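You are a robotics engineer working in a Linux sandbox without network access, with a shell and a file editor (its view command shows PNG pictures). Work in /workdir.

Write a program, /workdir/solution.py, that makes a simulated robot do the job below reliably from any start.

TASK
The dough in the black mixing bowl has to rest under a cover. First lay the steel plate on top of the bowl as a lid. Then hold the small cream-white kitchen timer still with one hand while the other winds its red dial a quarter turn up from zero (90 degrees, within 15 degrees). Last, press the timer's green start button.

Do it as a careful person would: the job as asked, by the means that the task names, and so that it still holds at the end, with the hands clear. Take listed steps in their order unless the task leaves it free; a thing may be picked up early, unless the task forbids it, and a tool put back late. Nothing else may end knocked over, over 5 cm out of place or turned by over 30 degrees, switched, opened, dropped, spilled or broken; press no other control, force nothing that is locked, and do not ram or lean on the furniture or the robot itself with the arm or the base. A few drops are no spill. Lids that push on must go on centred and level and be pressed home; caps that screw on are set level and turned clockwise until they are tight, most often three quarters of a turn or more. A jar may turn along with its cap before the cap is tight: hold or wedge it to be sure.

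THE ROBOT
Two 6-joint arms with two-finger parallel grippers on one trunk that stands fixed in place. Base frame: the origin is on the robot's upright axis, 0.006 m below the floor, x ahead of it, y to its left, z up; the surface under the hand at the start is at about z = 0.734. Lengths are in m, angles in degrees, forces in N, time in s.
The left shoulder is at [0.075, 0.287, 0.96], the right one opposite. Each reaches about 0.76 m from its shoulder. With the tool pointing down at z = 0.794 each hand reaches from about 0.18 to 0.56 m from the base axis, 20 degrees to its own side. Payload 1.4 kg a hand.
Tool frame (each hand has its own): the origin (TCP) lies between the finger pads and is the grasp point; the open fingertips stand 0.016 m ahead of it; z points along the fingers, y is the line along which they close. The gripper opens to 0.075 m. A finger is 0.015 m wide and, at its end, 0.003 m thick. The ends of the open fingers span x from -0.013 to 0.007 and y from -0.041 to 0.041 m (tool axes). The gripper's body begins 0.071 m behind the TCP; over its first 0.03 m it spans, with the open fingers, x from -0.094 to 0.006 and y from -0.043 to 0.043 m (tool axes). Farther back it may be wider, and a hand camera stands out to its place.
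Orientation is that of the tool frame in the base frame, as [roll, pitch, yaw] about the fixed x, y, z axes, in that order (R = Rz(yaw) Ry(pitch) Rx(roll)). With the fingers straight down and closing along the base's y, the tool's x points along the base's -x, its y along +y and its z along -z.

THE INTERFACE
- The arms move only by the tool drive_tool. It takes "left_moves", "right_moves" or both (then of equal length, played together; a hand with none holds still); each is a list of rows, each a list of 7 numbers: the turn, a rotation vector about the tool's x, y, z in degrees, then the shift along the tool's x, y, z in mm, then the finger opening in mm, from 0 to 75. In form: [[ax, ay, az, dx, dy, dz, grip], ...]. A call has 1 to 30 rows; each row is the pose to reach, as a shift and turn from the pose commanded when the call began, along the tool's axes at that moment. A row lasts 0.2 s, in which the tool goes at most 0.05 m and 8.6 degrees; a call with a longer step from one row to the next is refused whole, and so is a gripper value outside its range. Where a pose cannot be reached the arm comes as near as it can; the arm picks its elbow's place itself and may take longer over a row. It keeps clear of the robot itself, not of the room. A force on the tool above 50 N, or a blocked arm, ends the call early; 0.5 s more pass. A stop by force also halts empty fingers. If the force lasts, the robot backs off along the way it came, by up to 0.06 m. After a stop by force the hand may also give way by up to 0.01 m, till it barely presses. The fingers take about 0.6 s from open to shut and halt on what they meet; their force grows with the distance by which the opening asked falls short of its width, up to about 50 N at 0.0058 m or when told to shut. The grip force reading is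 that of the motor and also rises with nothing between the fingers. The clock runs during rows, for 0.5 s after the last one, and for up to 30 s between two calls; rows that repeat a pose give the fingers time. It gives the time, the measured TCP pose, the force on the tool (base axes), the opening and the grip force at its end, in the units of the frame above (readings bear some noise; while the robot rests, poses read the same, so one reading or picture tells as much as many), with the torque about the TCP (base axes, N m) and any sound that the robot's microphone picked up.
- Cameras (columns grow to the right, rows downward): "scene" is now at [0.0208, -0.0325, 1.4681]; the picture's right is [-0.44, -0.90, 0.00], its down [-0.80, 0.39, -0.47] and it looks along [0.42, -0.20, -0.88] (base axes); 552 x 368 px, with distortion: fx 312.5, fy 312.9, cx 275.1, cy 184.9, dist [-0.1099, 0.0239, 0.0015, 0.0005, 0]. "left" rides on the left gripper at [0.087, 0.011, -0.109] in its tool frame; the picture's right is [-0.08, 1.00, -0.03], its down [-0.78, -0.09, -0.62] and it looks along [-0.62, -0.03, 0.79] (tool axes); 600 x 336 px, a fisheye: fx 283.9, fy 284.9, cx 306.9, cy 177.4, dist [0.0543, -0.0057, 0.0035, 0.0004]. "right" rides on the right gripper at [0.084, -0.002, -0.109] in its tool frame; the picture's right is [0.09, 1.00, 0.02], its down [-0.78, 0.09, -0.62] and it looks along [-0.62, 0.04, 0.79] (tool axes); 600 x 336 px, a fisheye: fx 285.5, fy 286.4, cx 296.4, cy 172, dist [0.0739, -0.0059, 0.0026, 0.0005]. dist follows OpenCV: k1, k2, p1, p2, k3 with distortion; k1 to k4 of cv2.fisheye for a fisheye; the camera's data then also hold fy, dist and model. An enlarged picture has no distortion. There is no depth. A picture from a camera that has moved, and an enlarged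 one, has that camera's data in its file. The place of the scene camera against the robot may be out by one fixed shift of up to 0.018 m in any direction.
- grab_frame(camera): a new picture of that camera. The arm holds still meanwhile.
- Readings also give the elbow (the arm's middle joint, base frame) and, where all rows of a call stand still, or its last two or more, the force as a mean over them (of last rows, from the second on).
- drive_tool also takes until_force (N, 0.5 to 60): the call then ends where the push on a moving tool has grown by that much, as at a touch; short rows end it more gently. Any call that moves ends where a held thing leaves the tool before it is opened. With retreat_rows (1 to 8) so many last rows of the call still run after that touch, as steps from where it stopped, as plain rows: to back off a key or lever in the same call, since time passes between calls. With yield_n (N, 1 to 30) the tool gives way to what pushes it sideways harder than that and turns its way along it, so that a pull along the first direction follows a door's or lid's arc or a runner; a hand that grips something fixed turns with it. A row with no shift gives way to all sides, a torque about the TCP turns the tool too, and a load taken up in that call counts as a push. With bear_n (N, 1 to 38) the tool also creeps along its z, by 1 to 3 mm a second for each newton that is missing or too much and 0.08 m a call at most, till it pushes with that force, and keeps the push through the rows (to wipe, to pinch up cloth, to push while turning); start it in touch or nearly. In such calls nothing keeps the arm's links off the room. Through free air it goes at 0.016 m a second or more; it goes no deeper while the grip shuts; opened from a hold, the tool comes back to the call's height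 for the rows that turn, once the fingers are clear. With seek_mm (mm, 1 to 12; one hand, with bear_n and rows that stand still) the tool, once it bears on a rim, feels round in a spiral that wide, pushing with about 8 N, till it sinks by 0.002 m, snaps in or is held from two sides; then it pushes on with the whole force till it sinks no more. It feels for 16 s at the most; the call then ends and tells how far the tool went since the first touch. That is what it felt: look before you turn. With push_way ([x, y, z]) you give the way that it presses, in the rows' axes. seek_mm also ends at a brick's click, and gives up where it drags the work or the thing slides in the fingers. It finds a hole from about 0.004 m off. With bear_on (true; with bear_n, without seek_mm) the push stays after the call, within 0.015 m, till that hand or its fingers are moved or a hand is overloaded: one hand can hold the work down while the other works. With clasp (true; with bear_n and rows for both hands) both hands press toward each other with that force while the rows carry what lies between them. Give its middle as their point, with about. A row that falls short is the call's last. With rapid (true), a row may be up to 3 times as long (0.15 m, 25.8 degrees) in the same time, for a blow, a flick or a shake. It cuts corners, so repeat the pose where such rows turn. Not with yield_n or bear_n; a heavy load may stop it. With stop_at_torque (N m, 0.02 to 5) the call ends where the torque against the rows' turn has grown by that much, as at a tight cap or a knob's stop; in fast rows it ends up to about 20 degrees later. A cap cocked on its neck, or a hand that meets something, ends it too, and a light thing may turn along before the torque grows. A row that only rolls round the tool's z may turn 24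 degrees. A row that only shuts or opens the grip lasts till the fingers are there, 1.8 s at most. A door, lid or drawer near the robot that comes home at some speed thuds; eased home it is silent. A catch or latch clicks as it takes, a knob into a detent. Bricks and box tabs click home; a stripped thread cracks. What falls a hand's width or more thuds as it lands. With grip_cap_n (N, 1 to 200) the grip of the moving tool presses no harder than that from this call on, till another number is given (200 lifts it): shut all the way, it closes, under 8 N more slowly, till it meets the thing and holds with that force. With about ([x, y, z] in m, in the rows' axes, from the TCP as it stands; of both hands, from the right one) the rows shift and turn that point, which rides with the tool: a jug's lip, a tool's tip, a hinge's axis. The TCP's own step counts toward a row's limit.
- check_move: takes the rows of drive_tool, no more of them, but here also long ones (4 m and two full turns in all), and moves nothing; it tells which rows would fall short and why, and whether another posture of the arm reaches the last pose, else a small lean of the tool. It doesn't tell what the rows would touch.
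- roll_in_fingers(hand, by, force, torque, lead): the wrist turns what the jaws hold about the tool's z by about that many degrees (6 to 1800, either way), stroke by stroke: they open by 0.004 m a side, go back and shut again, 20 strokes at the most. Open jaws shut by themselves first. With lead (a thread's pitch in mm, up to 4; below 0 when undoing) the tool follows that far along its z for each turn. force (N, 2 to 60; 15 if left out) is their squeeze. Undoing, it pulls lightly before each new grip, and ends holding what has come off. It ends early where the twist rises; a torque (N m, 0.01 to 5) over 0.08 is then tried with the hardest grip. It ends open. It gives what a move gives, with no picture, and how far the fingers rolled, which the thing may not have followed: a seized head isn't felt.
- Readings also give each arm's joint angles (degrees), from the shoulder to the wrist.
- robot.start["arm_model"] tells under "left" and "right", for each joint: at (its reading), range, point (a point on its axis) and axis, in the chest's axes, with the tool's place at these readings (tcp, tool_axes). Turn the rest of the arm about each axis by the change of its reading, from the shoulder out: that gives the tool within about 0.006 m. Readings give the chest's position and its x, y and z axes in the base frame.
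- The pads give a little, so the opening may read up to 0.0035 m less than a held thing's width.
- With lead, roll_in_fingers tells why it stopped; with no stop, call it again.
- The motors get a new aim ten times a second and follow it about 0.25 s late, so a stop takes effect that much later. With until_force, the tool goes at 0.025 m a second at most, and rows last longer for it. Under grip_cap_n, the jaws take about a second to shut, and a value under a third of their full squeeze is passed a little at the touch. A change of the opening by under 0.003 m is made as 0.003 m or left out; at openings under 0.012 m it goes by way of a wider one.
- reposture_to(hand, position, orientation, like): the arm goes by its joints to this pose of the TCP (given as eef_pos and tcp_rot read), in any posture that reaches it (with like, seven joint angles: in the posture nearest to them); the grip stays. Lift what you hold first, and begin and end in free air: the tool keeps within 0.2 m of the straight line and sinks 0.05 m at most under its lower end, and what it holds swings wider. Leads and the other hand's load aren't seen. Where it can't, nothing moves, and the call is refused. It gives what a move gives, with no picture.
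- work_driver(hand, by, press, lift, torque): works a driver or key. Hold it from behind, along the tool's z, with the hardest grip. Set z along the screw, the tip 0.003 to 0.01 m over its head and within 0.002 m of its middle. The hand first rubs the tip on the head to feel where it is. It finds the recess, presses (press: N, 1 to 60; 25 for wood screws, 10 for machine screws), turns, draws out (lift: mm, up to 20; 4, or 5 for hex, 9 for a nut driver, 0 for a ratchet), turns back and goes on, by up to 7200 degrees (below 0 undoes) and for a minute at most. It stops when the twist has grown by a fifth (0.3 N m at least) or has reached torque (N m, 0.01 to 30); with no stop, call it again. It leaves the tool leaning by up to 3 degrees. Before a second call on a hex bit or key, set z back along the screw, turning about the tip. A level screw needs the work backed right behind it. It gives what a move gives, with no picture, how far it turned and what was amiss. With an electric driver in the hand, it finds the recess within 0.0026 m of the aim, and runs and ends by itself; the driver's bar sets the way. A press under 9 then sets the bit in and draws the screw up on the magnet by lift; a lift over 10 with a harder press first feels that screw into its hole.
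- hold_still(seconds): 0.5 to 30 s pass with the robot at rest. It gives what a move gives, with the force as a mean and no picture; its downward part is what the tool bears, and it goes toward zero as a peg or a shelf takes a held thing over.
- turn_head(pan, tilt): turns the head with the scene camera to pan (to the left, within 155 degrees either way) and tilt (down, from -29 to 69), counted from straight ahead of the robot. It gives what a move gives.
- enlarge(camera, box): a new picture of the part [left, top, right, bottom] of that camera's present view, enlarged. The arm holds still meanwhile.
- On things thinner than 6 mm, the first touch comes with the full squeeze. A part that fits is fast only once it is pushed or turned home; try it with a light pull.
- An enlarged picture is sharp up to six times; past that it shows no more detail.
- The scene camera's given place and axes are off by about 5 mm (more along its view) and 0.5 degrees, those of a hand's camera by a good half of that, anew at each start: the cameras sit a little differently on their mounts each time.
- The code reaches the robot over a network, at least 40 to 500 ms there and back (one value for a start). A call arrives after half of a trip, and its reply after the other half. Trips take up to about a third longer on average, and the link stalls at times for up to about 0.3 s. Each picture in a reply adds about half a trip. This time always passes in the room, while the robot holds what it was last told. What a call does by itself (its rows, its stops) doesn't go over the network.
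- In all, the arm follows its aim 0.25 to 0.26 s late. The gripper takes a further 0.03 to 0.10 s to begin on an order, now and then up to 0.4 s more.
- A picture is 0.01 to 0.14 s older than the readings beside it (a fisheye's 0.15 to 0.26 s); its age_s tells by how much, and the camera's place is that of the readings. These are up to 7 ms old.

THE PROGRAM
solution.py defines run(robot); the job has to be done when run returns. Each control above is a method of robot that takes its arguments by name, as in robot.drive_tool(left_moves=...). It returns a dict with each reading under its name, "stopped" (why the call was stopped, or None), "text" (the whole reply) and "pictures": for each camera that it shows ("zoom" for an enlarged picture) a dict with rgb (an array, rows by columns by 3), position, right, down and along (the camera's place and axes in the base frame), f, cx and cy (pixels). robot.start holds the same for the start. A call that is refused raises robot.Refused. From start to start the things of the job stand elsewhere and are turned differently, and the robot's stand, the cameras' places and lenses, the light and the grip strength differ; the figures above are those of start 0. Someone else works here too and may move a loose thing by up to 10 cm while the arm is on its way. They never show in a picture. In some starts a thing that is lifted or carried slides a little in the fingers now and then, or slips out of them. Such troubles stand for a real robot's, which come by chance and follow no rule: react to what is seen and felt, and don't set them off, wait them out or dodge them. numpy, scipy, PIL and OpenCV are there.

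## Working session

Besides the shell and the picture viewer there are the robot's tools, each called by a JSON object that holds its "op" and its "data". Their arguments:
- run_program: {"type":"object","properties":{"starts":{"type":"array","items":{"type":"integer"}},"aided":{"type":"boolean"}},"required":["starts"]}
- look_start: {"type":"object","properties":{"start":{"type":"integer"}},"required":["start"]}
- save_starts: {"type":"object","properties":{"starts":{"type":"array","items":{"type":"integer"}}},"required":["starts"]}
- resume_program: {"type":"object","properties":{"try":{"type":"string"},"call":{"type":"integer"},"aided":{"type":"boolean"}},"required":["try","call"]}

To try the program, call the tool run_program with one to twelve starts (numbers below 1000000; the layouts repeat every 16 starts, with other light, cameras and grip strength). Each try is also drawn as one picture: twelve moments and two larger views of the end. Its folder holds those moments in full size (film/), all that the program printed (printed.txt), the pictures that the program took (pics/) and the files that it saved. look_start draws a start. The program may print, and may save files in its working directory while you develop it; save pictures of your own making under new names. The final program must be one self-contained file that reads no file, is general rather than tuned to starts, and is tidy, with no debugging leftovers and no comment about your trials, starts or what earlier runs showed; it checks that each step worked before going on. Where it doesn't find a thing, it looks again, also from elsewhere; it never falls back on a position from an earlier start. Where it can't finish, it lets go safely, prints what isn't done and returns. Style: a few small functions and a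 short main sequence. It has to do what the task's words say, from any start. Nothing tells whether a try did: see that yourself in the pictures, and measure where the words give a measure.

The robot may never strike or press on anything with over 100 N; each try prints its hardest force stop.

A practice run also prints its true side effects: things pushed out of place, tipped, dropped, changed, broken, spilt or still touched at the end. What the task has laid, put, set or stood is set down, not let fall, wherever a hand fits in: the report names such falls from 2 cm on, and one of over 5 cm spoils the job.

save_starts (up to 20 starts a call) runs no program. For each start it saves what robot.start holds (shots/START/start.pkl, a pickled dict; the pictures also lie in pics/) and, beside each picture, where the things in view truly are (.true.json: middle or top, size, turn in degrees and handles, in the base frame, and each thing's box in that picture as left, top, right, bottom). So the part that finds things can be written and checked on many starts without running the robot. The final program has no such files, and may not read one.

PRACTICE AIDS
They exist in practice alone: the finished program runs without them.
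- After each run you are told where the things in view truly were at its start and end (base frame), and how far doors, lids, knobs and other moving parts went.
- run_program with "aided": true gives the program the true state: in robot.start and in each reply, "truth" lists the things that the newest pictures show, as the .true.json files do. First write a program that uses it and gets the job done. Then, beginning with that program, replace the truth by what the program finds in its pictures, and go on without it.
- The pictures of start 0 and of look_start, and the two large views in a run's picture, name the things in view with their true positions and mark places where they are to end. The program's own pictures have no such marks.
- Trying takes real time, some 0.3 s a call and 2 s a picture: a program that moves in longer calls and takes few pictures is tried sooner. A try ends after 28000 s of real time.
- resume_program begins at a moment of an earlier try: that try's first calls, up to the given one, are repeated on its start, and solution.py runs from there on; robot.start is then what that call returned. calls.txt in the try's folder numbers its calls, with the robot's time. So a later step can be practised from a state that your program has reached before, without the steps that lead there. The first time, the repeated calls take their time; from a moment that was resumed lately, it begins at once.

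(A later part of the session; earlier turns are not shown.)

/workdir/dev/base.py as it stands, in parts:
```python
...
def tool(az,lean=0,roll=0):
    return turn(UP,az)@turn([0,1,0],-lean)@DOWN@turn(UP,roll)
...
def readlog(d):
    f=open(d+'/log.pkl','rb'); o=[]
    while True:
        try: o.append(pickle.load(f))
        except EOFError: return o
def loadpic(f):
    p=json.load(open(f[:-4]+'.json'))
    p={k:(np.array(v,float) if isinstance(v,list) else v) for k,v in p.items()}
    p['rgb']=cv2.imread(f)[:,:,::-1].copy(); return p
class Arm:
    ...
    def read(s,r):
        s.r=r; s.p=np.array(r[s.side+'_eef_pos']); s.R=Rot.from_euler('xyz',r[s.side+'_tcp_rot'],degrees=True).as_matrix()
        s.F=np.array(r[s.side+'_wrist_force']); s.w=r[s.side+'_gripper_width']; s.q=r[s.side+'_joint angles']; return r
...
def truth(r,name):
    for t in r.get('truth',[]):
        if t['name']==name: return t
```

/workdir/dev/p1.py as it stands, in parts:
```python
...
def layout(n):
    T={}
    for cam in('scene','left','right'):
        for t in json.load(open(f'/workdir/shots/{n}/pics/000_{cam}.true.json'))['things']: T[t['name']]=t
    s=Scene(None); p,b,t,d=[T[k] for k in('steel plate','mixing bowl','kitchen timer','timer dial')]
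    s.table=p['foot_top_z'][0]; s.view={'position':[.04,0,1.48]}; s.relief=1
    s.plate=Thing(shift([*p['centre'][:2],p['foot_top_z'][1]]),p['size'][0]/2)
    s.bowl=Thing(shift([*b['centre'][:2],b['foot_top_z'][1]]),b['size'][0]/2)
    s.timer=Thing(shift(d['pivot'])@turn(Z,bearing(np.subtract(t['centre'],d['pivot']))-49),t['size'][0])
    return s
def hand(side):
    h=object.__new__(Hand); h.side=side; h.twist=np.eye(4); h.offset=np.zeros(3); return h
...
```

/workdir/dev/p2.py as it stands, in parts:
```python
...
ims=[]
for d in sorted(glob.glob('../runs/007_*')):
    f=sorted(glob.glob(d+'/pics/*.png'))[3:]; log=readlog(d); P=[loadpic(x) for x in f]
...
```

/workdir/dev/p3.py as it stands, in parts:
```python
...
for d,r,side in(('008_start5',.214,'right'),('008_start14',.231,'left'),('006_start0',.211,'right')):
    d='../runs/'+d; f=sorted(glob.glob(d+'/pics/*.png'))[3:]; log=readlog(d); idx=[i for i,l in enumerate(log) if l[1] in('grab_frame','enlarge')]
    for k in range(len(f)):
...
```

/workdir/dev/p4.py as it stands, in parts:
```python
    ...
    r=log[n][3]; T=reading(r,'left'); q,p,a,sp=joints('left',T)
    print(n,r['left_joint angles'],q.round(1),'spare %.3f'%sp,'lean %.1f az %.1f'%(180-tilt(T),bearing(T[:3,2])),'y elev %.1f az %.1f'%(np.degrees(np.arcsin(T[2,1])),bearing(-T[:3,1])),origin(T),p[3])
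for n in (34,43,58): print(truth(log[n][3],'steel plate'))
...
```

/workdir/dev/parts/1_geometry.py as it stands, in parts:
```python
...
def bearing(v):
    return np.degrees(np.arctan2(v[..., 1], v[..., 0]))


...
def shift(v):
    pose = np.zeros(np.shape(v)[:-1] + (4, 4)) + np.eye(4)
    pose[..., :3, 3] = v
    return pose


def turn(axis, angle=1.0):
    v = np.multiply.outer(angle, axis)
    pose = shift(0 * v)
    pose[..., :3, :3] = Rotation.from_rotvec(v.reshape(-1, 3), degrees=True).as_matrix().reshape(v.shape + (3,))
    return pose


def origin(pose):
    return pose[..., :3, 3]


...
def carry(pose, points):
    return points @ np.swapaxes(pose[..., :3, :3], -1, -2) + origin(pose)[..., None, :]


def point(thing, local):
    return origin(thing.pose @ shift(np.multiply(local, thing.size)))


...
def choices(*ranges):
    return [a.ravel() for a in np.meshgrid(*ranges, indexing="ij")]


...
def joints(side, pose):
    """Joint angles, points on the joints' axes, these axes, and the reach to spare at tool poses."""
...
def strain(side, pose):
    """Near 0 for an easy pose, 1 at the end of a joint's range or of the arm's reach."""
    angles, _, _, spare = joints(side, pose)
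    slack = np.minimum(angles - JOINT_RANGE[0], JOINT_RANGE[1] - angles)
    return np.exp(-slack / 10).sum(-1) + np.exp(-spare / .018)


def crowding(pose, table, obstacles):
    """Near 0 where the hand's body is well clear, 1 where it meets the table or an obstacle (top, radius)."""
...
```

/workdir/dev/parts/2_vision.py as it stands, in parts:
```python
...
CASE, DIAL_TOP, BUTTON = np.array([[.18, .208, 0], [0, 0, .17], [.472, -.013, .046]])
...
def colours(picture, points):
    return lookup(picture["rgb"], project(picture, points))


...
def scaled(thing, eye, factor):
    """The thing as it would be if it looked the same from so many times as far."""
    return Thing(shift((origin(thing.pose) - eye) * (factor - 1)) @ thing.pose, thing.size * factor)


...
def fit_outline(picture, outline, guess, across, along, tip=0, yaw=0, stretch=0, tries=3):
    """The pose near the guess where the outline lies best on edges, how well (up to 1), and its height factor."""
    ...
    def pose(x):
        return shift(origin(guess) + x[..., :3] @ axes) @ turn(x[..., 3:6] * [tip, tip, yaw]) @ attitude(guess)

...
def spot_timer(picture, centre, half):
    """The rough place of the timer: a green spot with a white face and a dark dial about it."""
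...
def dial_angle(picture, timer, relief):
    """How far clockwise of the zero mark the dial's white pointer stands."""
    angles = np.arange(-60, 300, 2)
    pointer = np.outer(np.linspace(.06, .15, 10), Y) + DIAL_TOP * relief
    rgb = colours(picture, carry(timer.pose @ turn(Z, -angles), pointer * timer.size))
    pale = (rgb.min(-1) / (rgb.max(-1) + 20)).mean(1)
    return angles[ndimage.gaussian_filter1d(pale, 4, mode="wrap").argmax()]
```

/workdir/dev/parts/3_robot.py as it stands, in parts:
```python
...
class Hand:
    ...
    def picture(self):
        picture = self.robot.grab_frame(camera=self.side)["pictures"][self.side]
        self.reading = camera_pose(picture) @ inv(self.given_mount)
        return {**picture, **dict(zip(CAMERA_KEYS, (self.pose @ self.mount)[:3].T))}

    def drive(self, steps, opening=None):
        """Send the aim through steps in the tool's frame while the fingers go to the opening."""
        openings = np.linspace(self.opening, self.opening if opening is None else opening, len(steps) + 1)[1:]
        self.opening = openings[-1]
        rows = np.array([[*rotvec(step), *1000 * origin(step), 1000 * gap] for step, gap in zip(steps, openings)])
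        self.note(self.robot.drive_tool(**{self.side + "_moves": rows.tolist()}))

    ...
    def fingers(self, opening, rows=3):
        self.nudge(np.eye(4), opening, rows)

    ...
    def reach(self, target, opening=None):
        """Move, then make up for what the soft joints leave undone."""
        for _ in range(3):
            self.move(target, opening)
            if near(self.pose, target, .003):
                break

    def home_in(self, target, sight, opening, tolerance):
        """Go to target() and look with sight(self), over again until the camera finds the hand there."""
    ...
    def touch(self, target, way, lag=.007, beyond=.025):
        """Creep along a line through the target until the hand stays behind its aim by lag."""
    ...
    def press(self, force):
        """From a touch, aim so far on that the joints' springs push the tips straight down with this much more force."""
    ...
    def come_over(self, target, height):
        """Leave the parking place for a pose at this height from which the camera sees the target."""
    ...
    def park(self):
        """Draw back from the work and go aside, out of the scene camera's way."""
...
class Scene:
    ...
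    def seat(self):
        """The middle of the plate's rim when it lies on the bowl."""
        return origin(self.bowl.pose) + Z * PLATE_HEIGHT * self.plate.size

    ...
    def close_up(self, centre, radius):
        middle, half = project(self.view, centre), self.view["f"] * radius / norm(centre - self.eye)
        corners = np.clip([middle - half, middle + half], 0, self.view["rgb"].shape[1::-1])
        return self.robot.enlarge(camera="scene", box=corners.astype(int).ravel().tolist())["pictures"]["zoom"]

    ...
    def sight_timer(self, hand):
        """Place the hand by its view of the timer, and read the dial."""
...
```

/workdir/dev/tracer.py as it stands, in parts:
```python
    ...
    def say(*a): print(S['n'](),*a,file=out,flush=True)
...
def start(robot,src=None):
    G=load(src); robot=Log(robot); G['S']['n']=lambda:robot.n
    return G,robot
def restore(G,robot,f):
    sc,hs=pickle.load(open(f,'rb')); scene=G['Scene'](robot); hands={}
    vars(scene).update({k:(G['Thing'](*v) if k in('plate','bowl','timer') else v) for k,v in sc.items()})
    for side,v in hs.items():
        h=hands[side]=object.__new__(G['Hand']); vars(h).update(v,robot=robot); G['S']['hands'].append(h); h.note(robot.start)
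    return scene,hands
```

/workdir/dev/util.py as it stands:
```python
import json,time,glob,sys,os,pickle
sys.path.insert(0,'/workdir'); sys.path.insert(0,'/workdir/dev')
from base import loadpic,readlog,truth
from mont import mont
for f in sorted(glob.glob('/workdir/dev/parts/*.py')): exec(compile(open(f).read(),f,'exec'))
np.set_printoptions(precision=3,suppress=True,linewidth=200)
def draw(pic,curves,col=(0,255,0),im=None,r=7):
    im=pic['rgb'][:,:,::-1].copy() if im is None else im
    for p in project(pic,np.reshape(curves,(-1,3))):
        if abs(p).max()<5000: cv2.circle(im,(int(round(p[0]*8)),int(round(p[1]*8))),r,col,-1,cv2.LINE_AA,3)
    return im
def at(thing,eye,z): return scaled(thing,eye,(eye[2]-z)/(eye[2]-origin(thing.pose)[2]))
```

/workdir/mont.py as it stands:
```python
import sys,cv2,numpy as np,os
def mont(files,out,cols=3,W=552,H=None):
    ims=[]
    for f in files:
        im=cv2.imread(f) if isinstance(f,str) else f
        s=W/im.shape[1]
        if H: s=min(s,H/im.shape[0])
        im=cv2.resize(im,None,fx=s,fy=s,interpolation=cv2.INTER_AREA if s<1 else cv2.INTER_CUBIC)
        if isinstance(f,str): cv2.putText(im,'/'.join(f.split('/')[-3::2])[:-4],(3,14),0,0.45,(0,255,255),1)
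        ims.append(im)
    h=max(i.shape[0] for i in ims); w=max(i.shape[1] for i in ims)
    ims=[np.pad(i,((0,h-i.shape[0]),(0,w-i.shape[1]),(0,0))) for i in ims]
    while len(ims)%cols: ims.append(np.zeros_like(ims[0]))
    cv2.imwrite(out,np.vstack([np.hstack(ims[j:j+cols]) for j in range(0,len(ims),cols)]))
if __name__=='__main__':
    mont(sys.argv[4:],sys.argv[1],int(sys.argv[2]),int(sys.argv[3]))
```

View /workdir/pics/a.png

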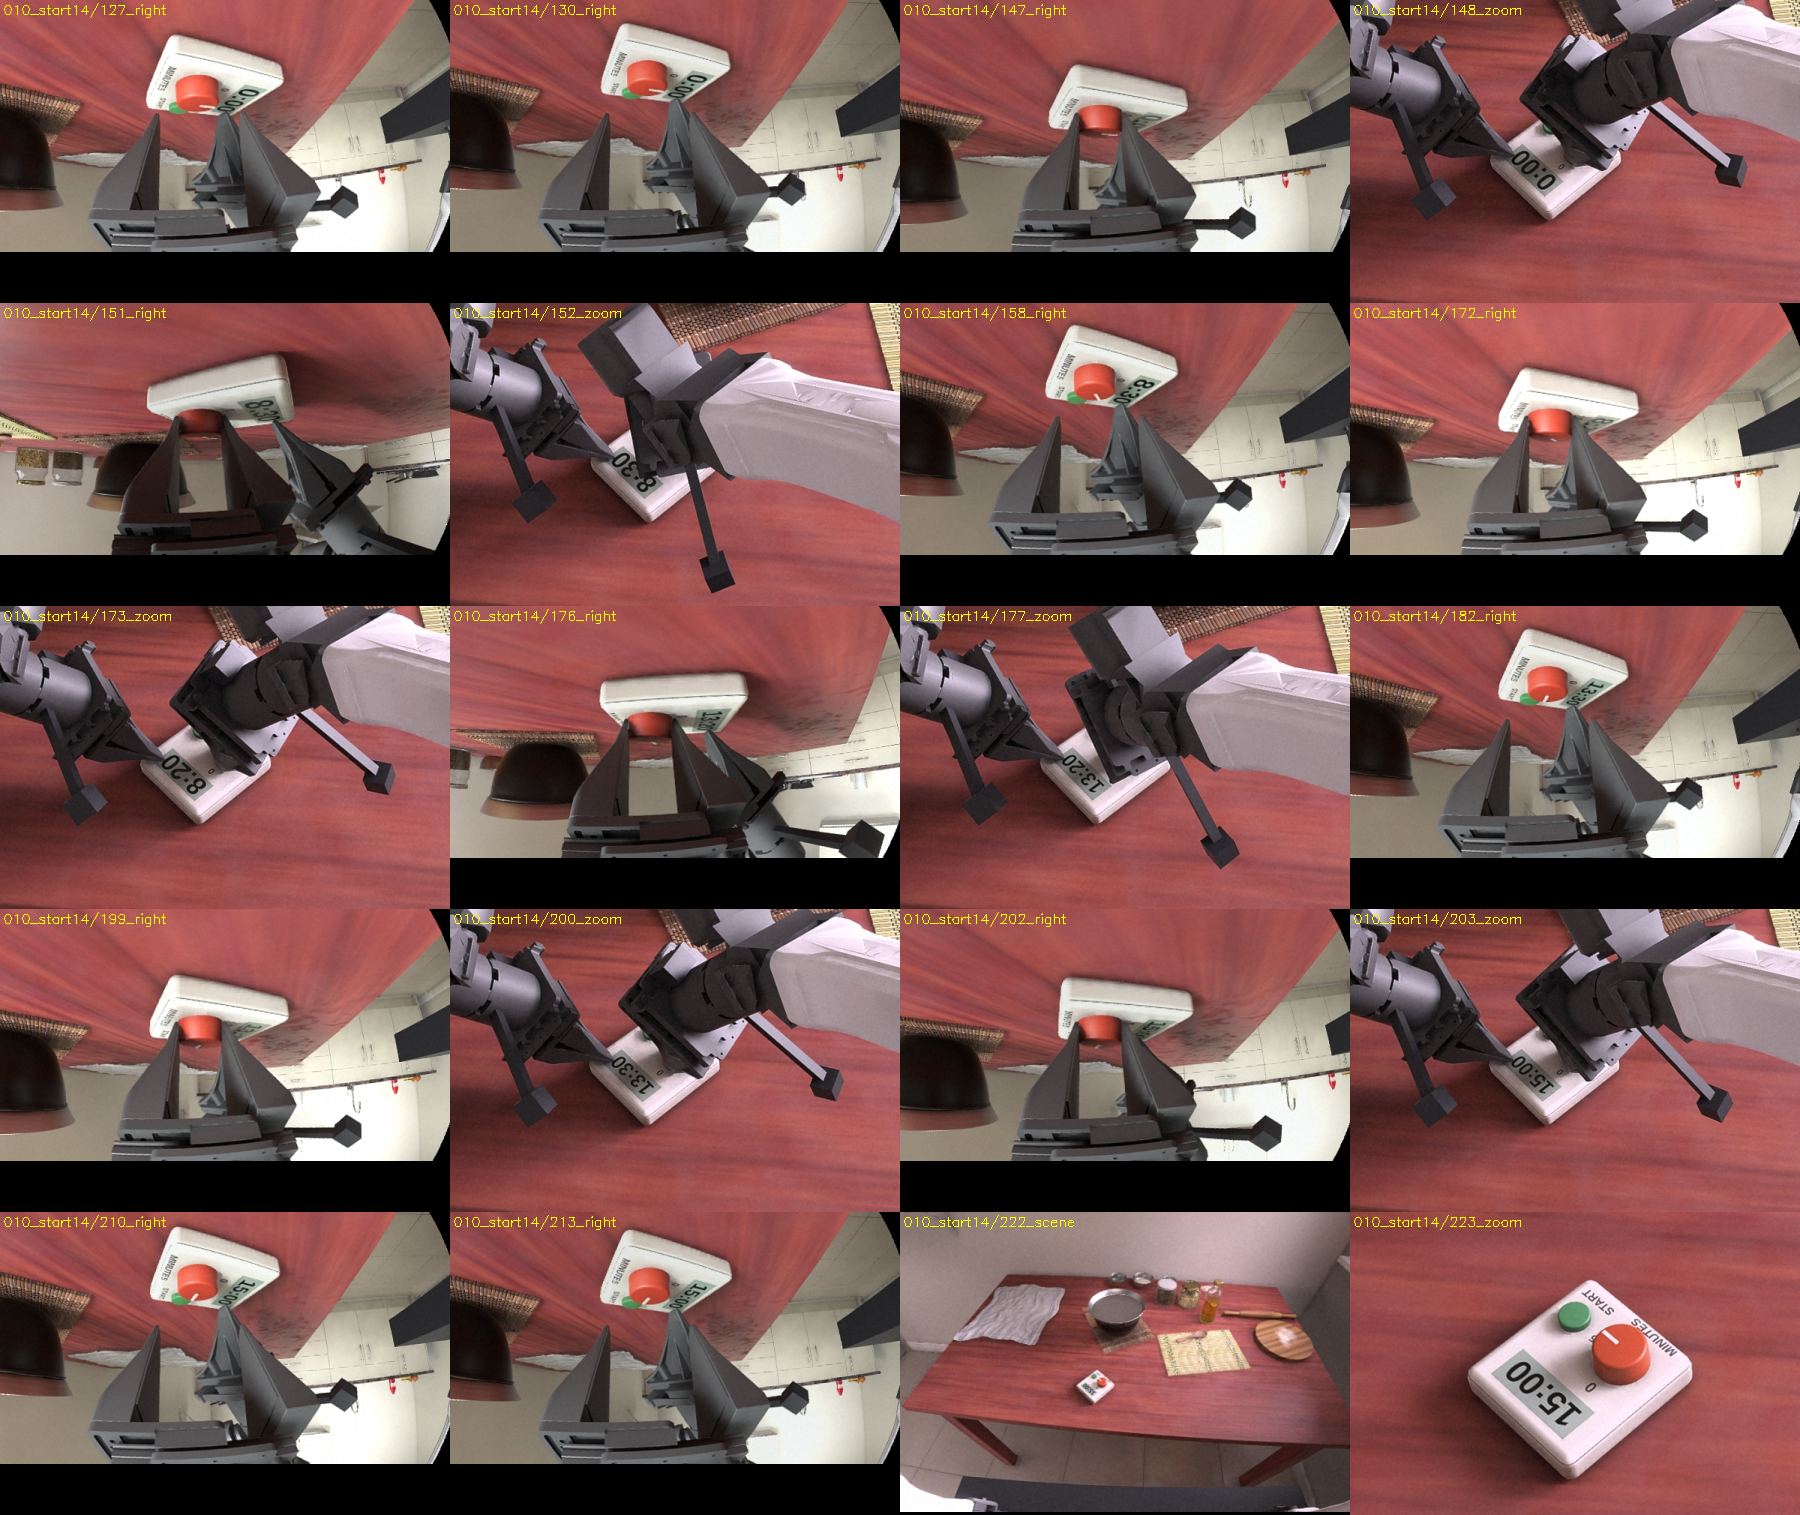

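```bash
cd /workdir/dev && cat > p5.py <<'E'
from util import *
log=readlog('../runs/010_start14')
for n in (36,46,61,75,80): t=truth(log[n][3],'steel plate'); print(n,t['centre'],t['tilt'])
for n in range(62,78):
    r=log[n][3]
    if log[n][1]=='drive_tool': print(n,np.round(log[n][2]['left_moves'][-1],1),r['left_eef_pos'],r['left_joint angles'],r['left_ft_torque'],[v[-40:] for k,v in r.items() if 'reach' in k])
data=[]
for d in sorted(glob.glob('../runs/007_*'))+['../runs/010_start14']:
    f=sorted(glob.glob(d+'/pics/*.png'))[3:]; log=readlog(d)
    idx=[i for i,l in enumerate(log) if l[1] in('grab_frame','enlarge')]
    for k in((4,7,8) if '007' in d else (4,-20,-19,-14,-9,-4,-1)):
        P=loadpic(f[k]); t=truth(log[idx[k]][3],'kitchen timer'); di=truth(log[idx[k]][3],'timer dial'); G=shift(di['pivot'])@turn(Z,bearing(np.subtract(t['centre'],di['pivot']))-49); s=t['size'][0]
        ti=spot_timer(P,origin(G),.1); ti=scaled(ti,P['position'],s/ti.size)
        T,q,h=fit_outline(P,TIMER_OUTLINE*s*([1,1,h0] if k!=4 else 1),ti.pose,.012,.18*norm(origin(G)-P['position']),10*(k not in(4,-1)),15,.25*(k==4))
        if k==4: h0=h
        data.append((P,Thing(T,s),h0,di['now']))
def ang(picture,timer,z,lo,hi):
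    angles = np.arange(-60, 300, 1)
    pointer = np.outer(np.linspace(lo, hi, 10), Y) + z*Z
    rgb = colours(picture, carry(timer.pose @ turn(Z, -angles), pointer * timer.size))
    pale = (rgb.min(-1) / (rgb.max(-1) + 20)).mean(1)
    return angles[ndimage.gaussian_filter1d(pale, 8, mode="wrap").argmax()]
for z in(.17,.176,.182,.188,.194):
    for lo,hi in((.06,.15),(.09,.14)):
        e=np.array([ang(P,T,z*h,lo,hi)-a for P,T,h,a in data]); print(z,lo,'%.1f %.1f %.0f'%(e.mean(),e.std(),abs(e).max()))
E
python p5.py
```

```text
36 [0.774, 0.056, 0.951] 4
46 [0.814, 0.06, 0.931] 9
61 [0.801, 0.059, 0.93] 7
75 [0.79, 0.063, 0.929] 3
80 [0.801, 0.065, 0.919] 0
62 [  0.   -0.    0.   11.4 -13.6 -17.6   0. ] [0.6838, 0.0451, 0.9435] [14.6, 71.9, 0.0, 17.9, 50.8, 72.2, 111.4] [-0.16, 0.17, -0.04] ['tched; short by 0.007 m and 0.0 degrees)']
63 [ -0.6   2.   -1.9   4.4  -5.9 -11.3   0. ] [0.6794, 0.0453, 0.944] [14.2, 71.9, 0.0, 17.8, 52.0, 70.2, 112.3] [-0.04, 0.11, 0.01] []
64 [ 0.9  0.7 -0.2  4.2 -9.  -8.8  0. ] [0.681, 0.046, 0.9463] [14.1, 72.2, 0.0, 16.9, 52.2, 70.0, 112.9] [0.05, 0.15, 0.09] []
65 [ 0.6  0.4  0.3  4.  -6.5 -7.5  0. ] [0.6824, 0.0474, 0.952] [13.9, 71.7, 0.0, 17.0, 51.9, 70.0, 112.9] [-0.05, 0.16, 0.01] ['tched; short by 0.011 m and 1.0 degrees)']
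66 [-0.1  0.2  0.1 -2.3  2.4  4.   0. ] [0.6832, 0.0481, 0.9547] [13.9, 72.2, 0.0, 15.6, 52.4, 70.0, 112.9] [-0.02, 0.31, -0.01] []
67 [-0.4  0.1  0.  -0.5  2.1  2.2  0. ] [0.6829, 0.05, 0.953] [13.7, 71.8, 0.0, 16.7, 52.2, 69.8, 112.9] [-0.03, 0.35, 0.0] []
68 [-0.1  0.2  0.4  1.1  2.2  3.3  0. ] [0.6832, 0.0491, 0.9401] [13.7, 71.1, 0.0, 20.8, 49.3, 69.5, 112.8] [0.0, 0.38, 0.06] []
69 [0.5 0.2 0.4 0.3 2.3 2.8 0. ] [0.6816, 0.0461, 0.9381] [14.0, 68.3, 0.0, 27.1, 45.3, 69.5, 112.6] [-0.08, 0.33, 0.01] []
70 [ 0.2 -0.2 -0.1 -2.5  0.5  2.2  0. ] [0.6818, 0.0456, 0.9364] [14.0, 67.3, 0.0, 29.7, 43.3, 69.4, 112.8] [-0.06, 0.35, -0.02] []
71 [-0.  -0.4 -0.  -2.9  0.6  1.8  0. ] [0.6826, 0.047, 0.9357] [13.9, 67.2, 0.0, 30.1, 42.9, 69.4, 112.8] [0.0, 0.31, 0.01] []
72 [-0.2 -0.4 -0.  -1.6  1.5  2.   0. ] [0.6826, 0.0461, 0.9366] [14.0, 67.3, 0.0, 29.8, 43.1, 69.6, 112.7] [-0.12, 0.27, -0.04] []
73 [-0.3 -0.3 -0.2 -2.3  1.3  1.6  0. ] [0.6828, 0.047, 0.9422] [14.0, 67.4, 0.0, 28.3, 44.3, 70.0, 112.8] [-0.09, 0.36, -0.06] []
74 [-0.6 -0.  -0.2 -1.5  1.6  1.9  0. ] [0.6831, 0.0472, 0.9425] [14.0, 68.2, 0.0, 26.6, 45.5, 70.0, 112.8] [-0.11, 0.41, -0.04] []
76 [ 0.   0.   0.   0.   0.   0.  20.6] [0.6929, 0.0448, 0.9651] [13.9, 67.8, 0.0, 25.1, 42.4, 69.7, 112.1] [-0.05, -0.02, 0.03] []
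77 [  0.    0.    0.    0.    0.  -60.   20.6] [0.6608, 0.0718, 0.9979] [11.9, 50.9, 0.0, 49.1, 36.4, 68.6, 110.5] [0.05, 0.04, 0.09] []
0.17 0.06 0.9 12.5 56
0.17 0.09 0.6 12.1 54
0.176 0.06 -1.9 18.4 97
0.176 0.09 -2.0 18.3 98
0.182 0.06 -3.0 18.0 88
0.182 0.09 -2.9 17.4 86
0.188 0.06 -4.2 18.1 82
0.188 0.09 -4.0 17.7 81
0.194 0.06 -2.6 29.8 149
0.194 0.09 -2.4 29.7 150
```

```bash
cd /workdir/dev && cat >> util.py <<'E'
def reading(r,side):
    a=r[side+'_tcp_rot']; return shift(r[side+'_eef_pos'])@turn(Z,a[2])@turn(Y,a[1])@turn(X,a[0])
E
cat > p6.py <<'E'
from util import *
for d,side,ns in(('010_start14','left',range(24,78)),('009_start5','right',range(27,57)),('006_start0','right',range(16,45))):
    log=readlog('../runs/'+d); o=[]
    for n in ns:
        r=log[n][3]
        if log[n][1]!='drive_tool': continue
        T=reading(r,side); _,p,a,_=joints(side,T)
        tau=[dot(ax,np.cross(origin(T)-c,r[side+'_wrist_force'])+r[side+'_ft_torque']) for c,ax in zip(p,a)]
        o.append('%d:%.2f'%(n,tau[3]))
    print(d,*o)
E
python p6.py; sed -i 's/^for z in(.17,.176.*/for z in(.17,.18,.19):/; s/for lo,hi in((.06,.15),(.09,.14))/for lo,hi in((.07,.14),)/; s/print(z,lo,.*/print(z,e.astype(int))/; 2,6d' p5.py; python p5.py
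```

```text
010_start14 24:0.39 25:0.28 26:0.18 27:0.58 28:0.63 30:0.80 31:1.38 32:0.27 33:1.98 34:-2.03 35:0.56 38:1.33 39:1.22 40:0.56 41:-1.38 42:2.48 43:1.14 44:1.55 45:-0.10 47:1.05 48:1.36 49:0.12 50:0.59 51:0.92 52:0.99 53:-0.06 54:0.24 55:-1.36 56:1.28 57:1.06 58:2.24 59:-0.68 60:1.28 62:1.26 63:1.04 64:0.85 65:0.95 66:0.37 67:0.51 68:-0.15 69:-0.92 70:-0.99 71:-0.81 72:1.95 73:0.53 74:-0.80 76:0.98 77:-2.27
009_start5 27:0.98 28:0.64 29:-0.01 30:-0.86 31:-0.76 33:-0.23 34:0.30 35:-0.84 36:-0.10 37:-1.01 38:1.03 41:1.27 42:-0.18 43:1.65 44:-0.71 45:-0.53 46:-0.06 47:1.35 48:-1.17 49:-1.24 50:-0.31 51:0.85 52:0.12 53:-0.12 54:0.05 55:0.09 56:-1.53
006_start0 16:0.32 19:0.27 22:-0.05 25:-0.89 28:2.41 31:1.38 34:1.74 35:0.13 36:0.16 37:-0.55 38:1.04 41:0.96 44:-1.20
0.17 [  6   3   3   6  -1  -2  -5   6  -1   7   3   6  -4  -3  -4   3   4   5   5   2   4   5   6   4  -5  -3  -4  -1   4   3   3  -8  -7  -1   3   3   6  10  55 -38 -32 -14   4]
0.18 [  3   1   1   3   0   0  -2   4  -4   4   1   3  -1  -1  -2   1   2   3   3   0   1   2   3   1  -3  -1  -1   0   1   0   1  -5  -3   0   1   0   3  -1  43 -88 -52 -33   2]
0.19 [ -1  -2  -2  -1   2   2   1   2  -7   0  -2   0   1   1   1  -1   0   0   0  -2  -1  -1   0  -2   0   1   1   1  -2  -3   0  -1   1   1  -1  -3   0 -11  32 -80 -69 -52   0]
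```

```bash
cd /workdir/dev && python - <<'E'
s=open('parts/2_vision.py').read()
s=s.replace("np.outer(np.linspace(.06, .15, 10), Y) + DIAL_TOP * relief","np.outer(np.linspace(.07, .14, 10), Y) + .185 * relief * Z")
open('parts/2_vision.py','w').write(s)
s=open('parts/4_plans.py').read()
s+='''def plan_poke(scene, spot):
    """The arm and the nearly upright tool pose, in the timer's frame, that bring the tips to a spot of the timer."""
    azimuth, lean = choices(np.arange(0, 360, 10), [10, 20, 30, 40])
    poses = shift(spot * scene.timer.size) @ tool(azimuth, lean) @ shift(-TIP)
    cost = crowding(scene.timer.pose @ poses, scene.table, [(scene.seat(), scene.plate.size + .01)]) + .01 * lean
    costs = {side: cost + strain(side, scene.timer.pose @ poses) for side in ARM_BASE}
    side = min(costs, key=lambda s: costs[s].min())
    return side, poses[costs[side].argmin()]


'''
open('parts/4_plans.py','w').write(s)
E
cp ../solution.py run_all.py
cat > ../solution.py <<'E'
import sys,traceback; sys.path.insert(0,'/workdir/dev')
import tracer
def run(robot):
    G,robot=tracer.start(robot); globals().update({k:v for k,v in G.items() if k!='run'})
    scene,hands=tracer.restore(G,robot,'/workdir/runs/010_start14/state192.pkl')
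    side,poke=plan_poke(scene,BUTTON); hand=hands[side]; target=scene.timer.pose@poke
    hand.come_over(target,scene.table+.19); hand.fingers(.075); scene.sight_timer(hand)
    hand.home_in(lambda:shift(.04*Z)@target,scene.sight_timer,.075,.005)
    hand.fingers(0,4); hand.reach(shift(.018*Z)@target); hand.touch(target,-Z); hand.picture()
    for i in range(4):
        hand.press(3); r=robot.grab_frame(camera=side); say(truth(r,'timer start button'))
    hand.park()
    for i in range(3): scene.close_up(point(scene.timer,CASE),.07); say(robot.hold_still(seconds=6).get('heard'))
from base import truth
E
```

```text
(no output)
```

{"op": "resume_program", "data": {"try": "010_start14", "call": 192, "aided": true}}

```text
start 14: the program ran to its end; ended at 329 s after 40 calls; force stops 0; side effects: none; picture: runs/011_start14/film.png
truly, at the start (base frame, m): steel plate middle [0.428, -0.187, 0.818], turned 106.0 degrees; mixing bowl middle [0.789, 0.064, 0.859], turned -94.0 degrees; kitchen timer middle [0.488, 0.122, 0.817], turned 48.0 degrees; timer dial middle [0.491, 0.098, 0.836], turned to 0.0 degrees (shut 0.0, open 180.0); timer start button middle [0.52, 0.128, 0.831], slid to -0.0 (shut 0.0, open 0.002); bamboo mat strip middle [0.584, -0.291, 0.81], turned to -0.1 degrees (shut -10.0, open 270.0); bamboo mat strip middle [0.584, -0.291, 0.807], turned to -0.0 degrees (shut -100.0, open 100.0); bamboo mat strip middle [0.626, -0.285, 0.81], turned to 0.2 degrees (shut -100.0, open 100.0)
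truly, at the end (base frame, m): steel plate middle [0.8, 0.062, 0.919], turned 174.0 degrees; mixing bowl middle [0.789, 0.064, 0.859], turned -93.0 degrees; kitchen timer middle [0.474, 0.128, 0.817], turned 40.0 degrees; timer dial middle [0.474, 0.103, 0.836], turned to 60.0 degrees (shut 0.0, open 180.0); timer start button middle [0.507, 0.13, 0.831], slid to -0.0 (shut 0.0, open 0.002)
truly, parts that move: timer dial turns from 0 (shut) to 180 (open) degrees: 0 at the start, 0 to 60.6 on the way, 60 at the end; timer start button slides from 0 (shut) to 2 (open) mm: -0 at the start, -0 to 2 on the way, -0 at the end; bamboo mat strip turns from -10 (shut) to 270 (open) degrees: -0.1 at the start, -0.1 to -0.1 on the way, -0.1 at the end; bamboo mat strip turns from -100 (shut) to 100 (open) degrees: -0 at the start, -0 to -0 on the way, -0 at the end; bamboo mat strip turns from -100 (shut) to 100 (open) degrees: 0.2 at the start, 0.2 to 0.2 on the way, 0.2 at the end; bamboo mat strip turns from -100 (shut) to 100 (open) degrees: -0 at the start, -0 to -0 on the way, -0 at the end; bamboo mat strip turns from -100 (shut) to 100 (open) degrees: -0 at the start, -0 to -0 on the way, -0 at the end; bamboo mat strip turns from -100 (shut) to 100 (open) degrees: 0 at the start, 0 to 0 on the way, 0 at the end
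```

```bash
cd /workdir && ls && ls dev dev/parts runs
```

```text
dev
mont.py
pics
runs
shots
solution.py
start0
dev:
__pycache__
base.py
p1.py
p2.py
p3.py
p4.py
p5.py
p6.py
parts
run_all.py
see.py
t1.py
t2.py
t3.py
t4.py
t5.py
t6.py
t7.py
t8.py
tracer.py
util.py

dev/parts:
1_geometry.py
2_vision.py
3_robot.py
4_plans.py
5_plate.py
6_timer.py
7_main.py

runs:
003_start9
004_start0
005_start0
006_start0
007_start1
007_start10
007_start12
007_start14
007_start15
007_start2
007_start3
007_start4
007_start5
007_start6
007_start7
007_start9
008_start14
008_start5
009_start14
009_start5
010_start14
010_start5
011_start14
```

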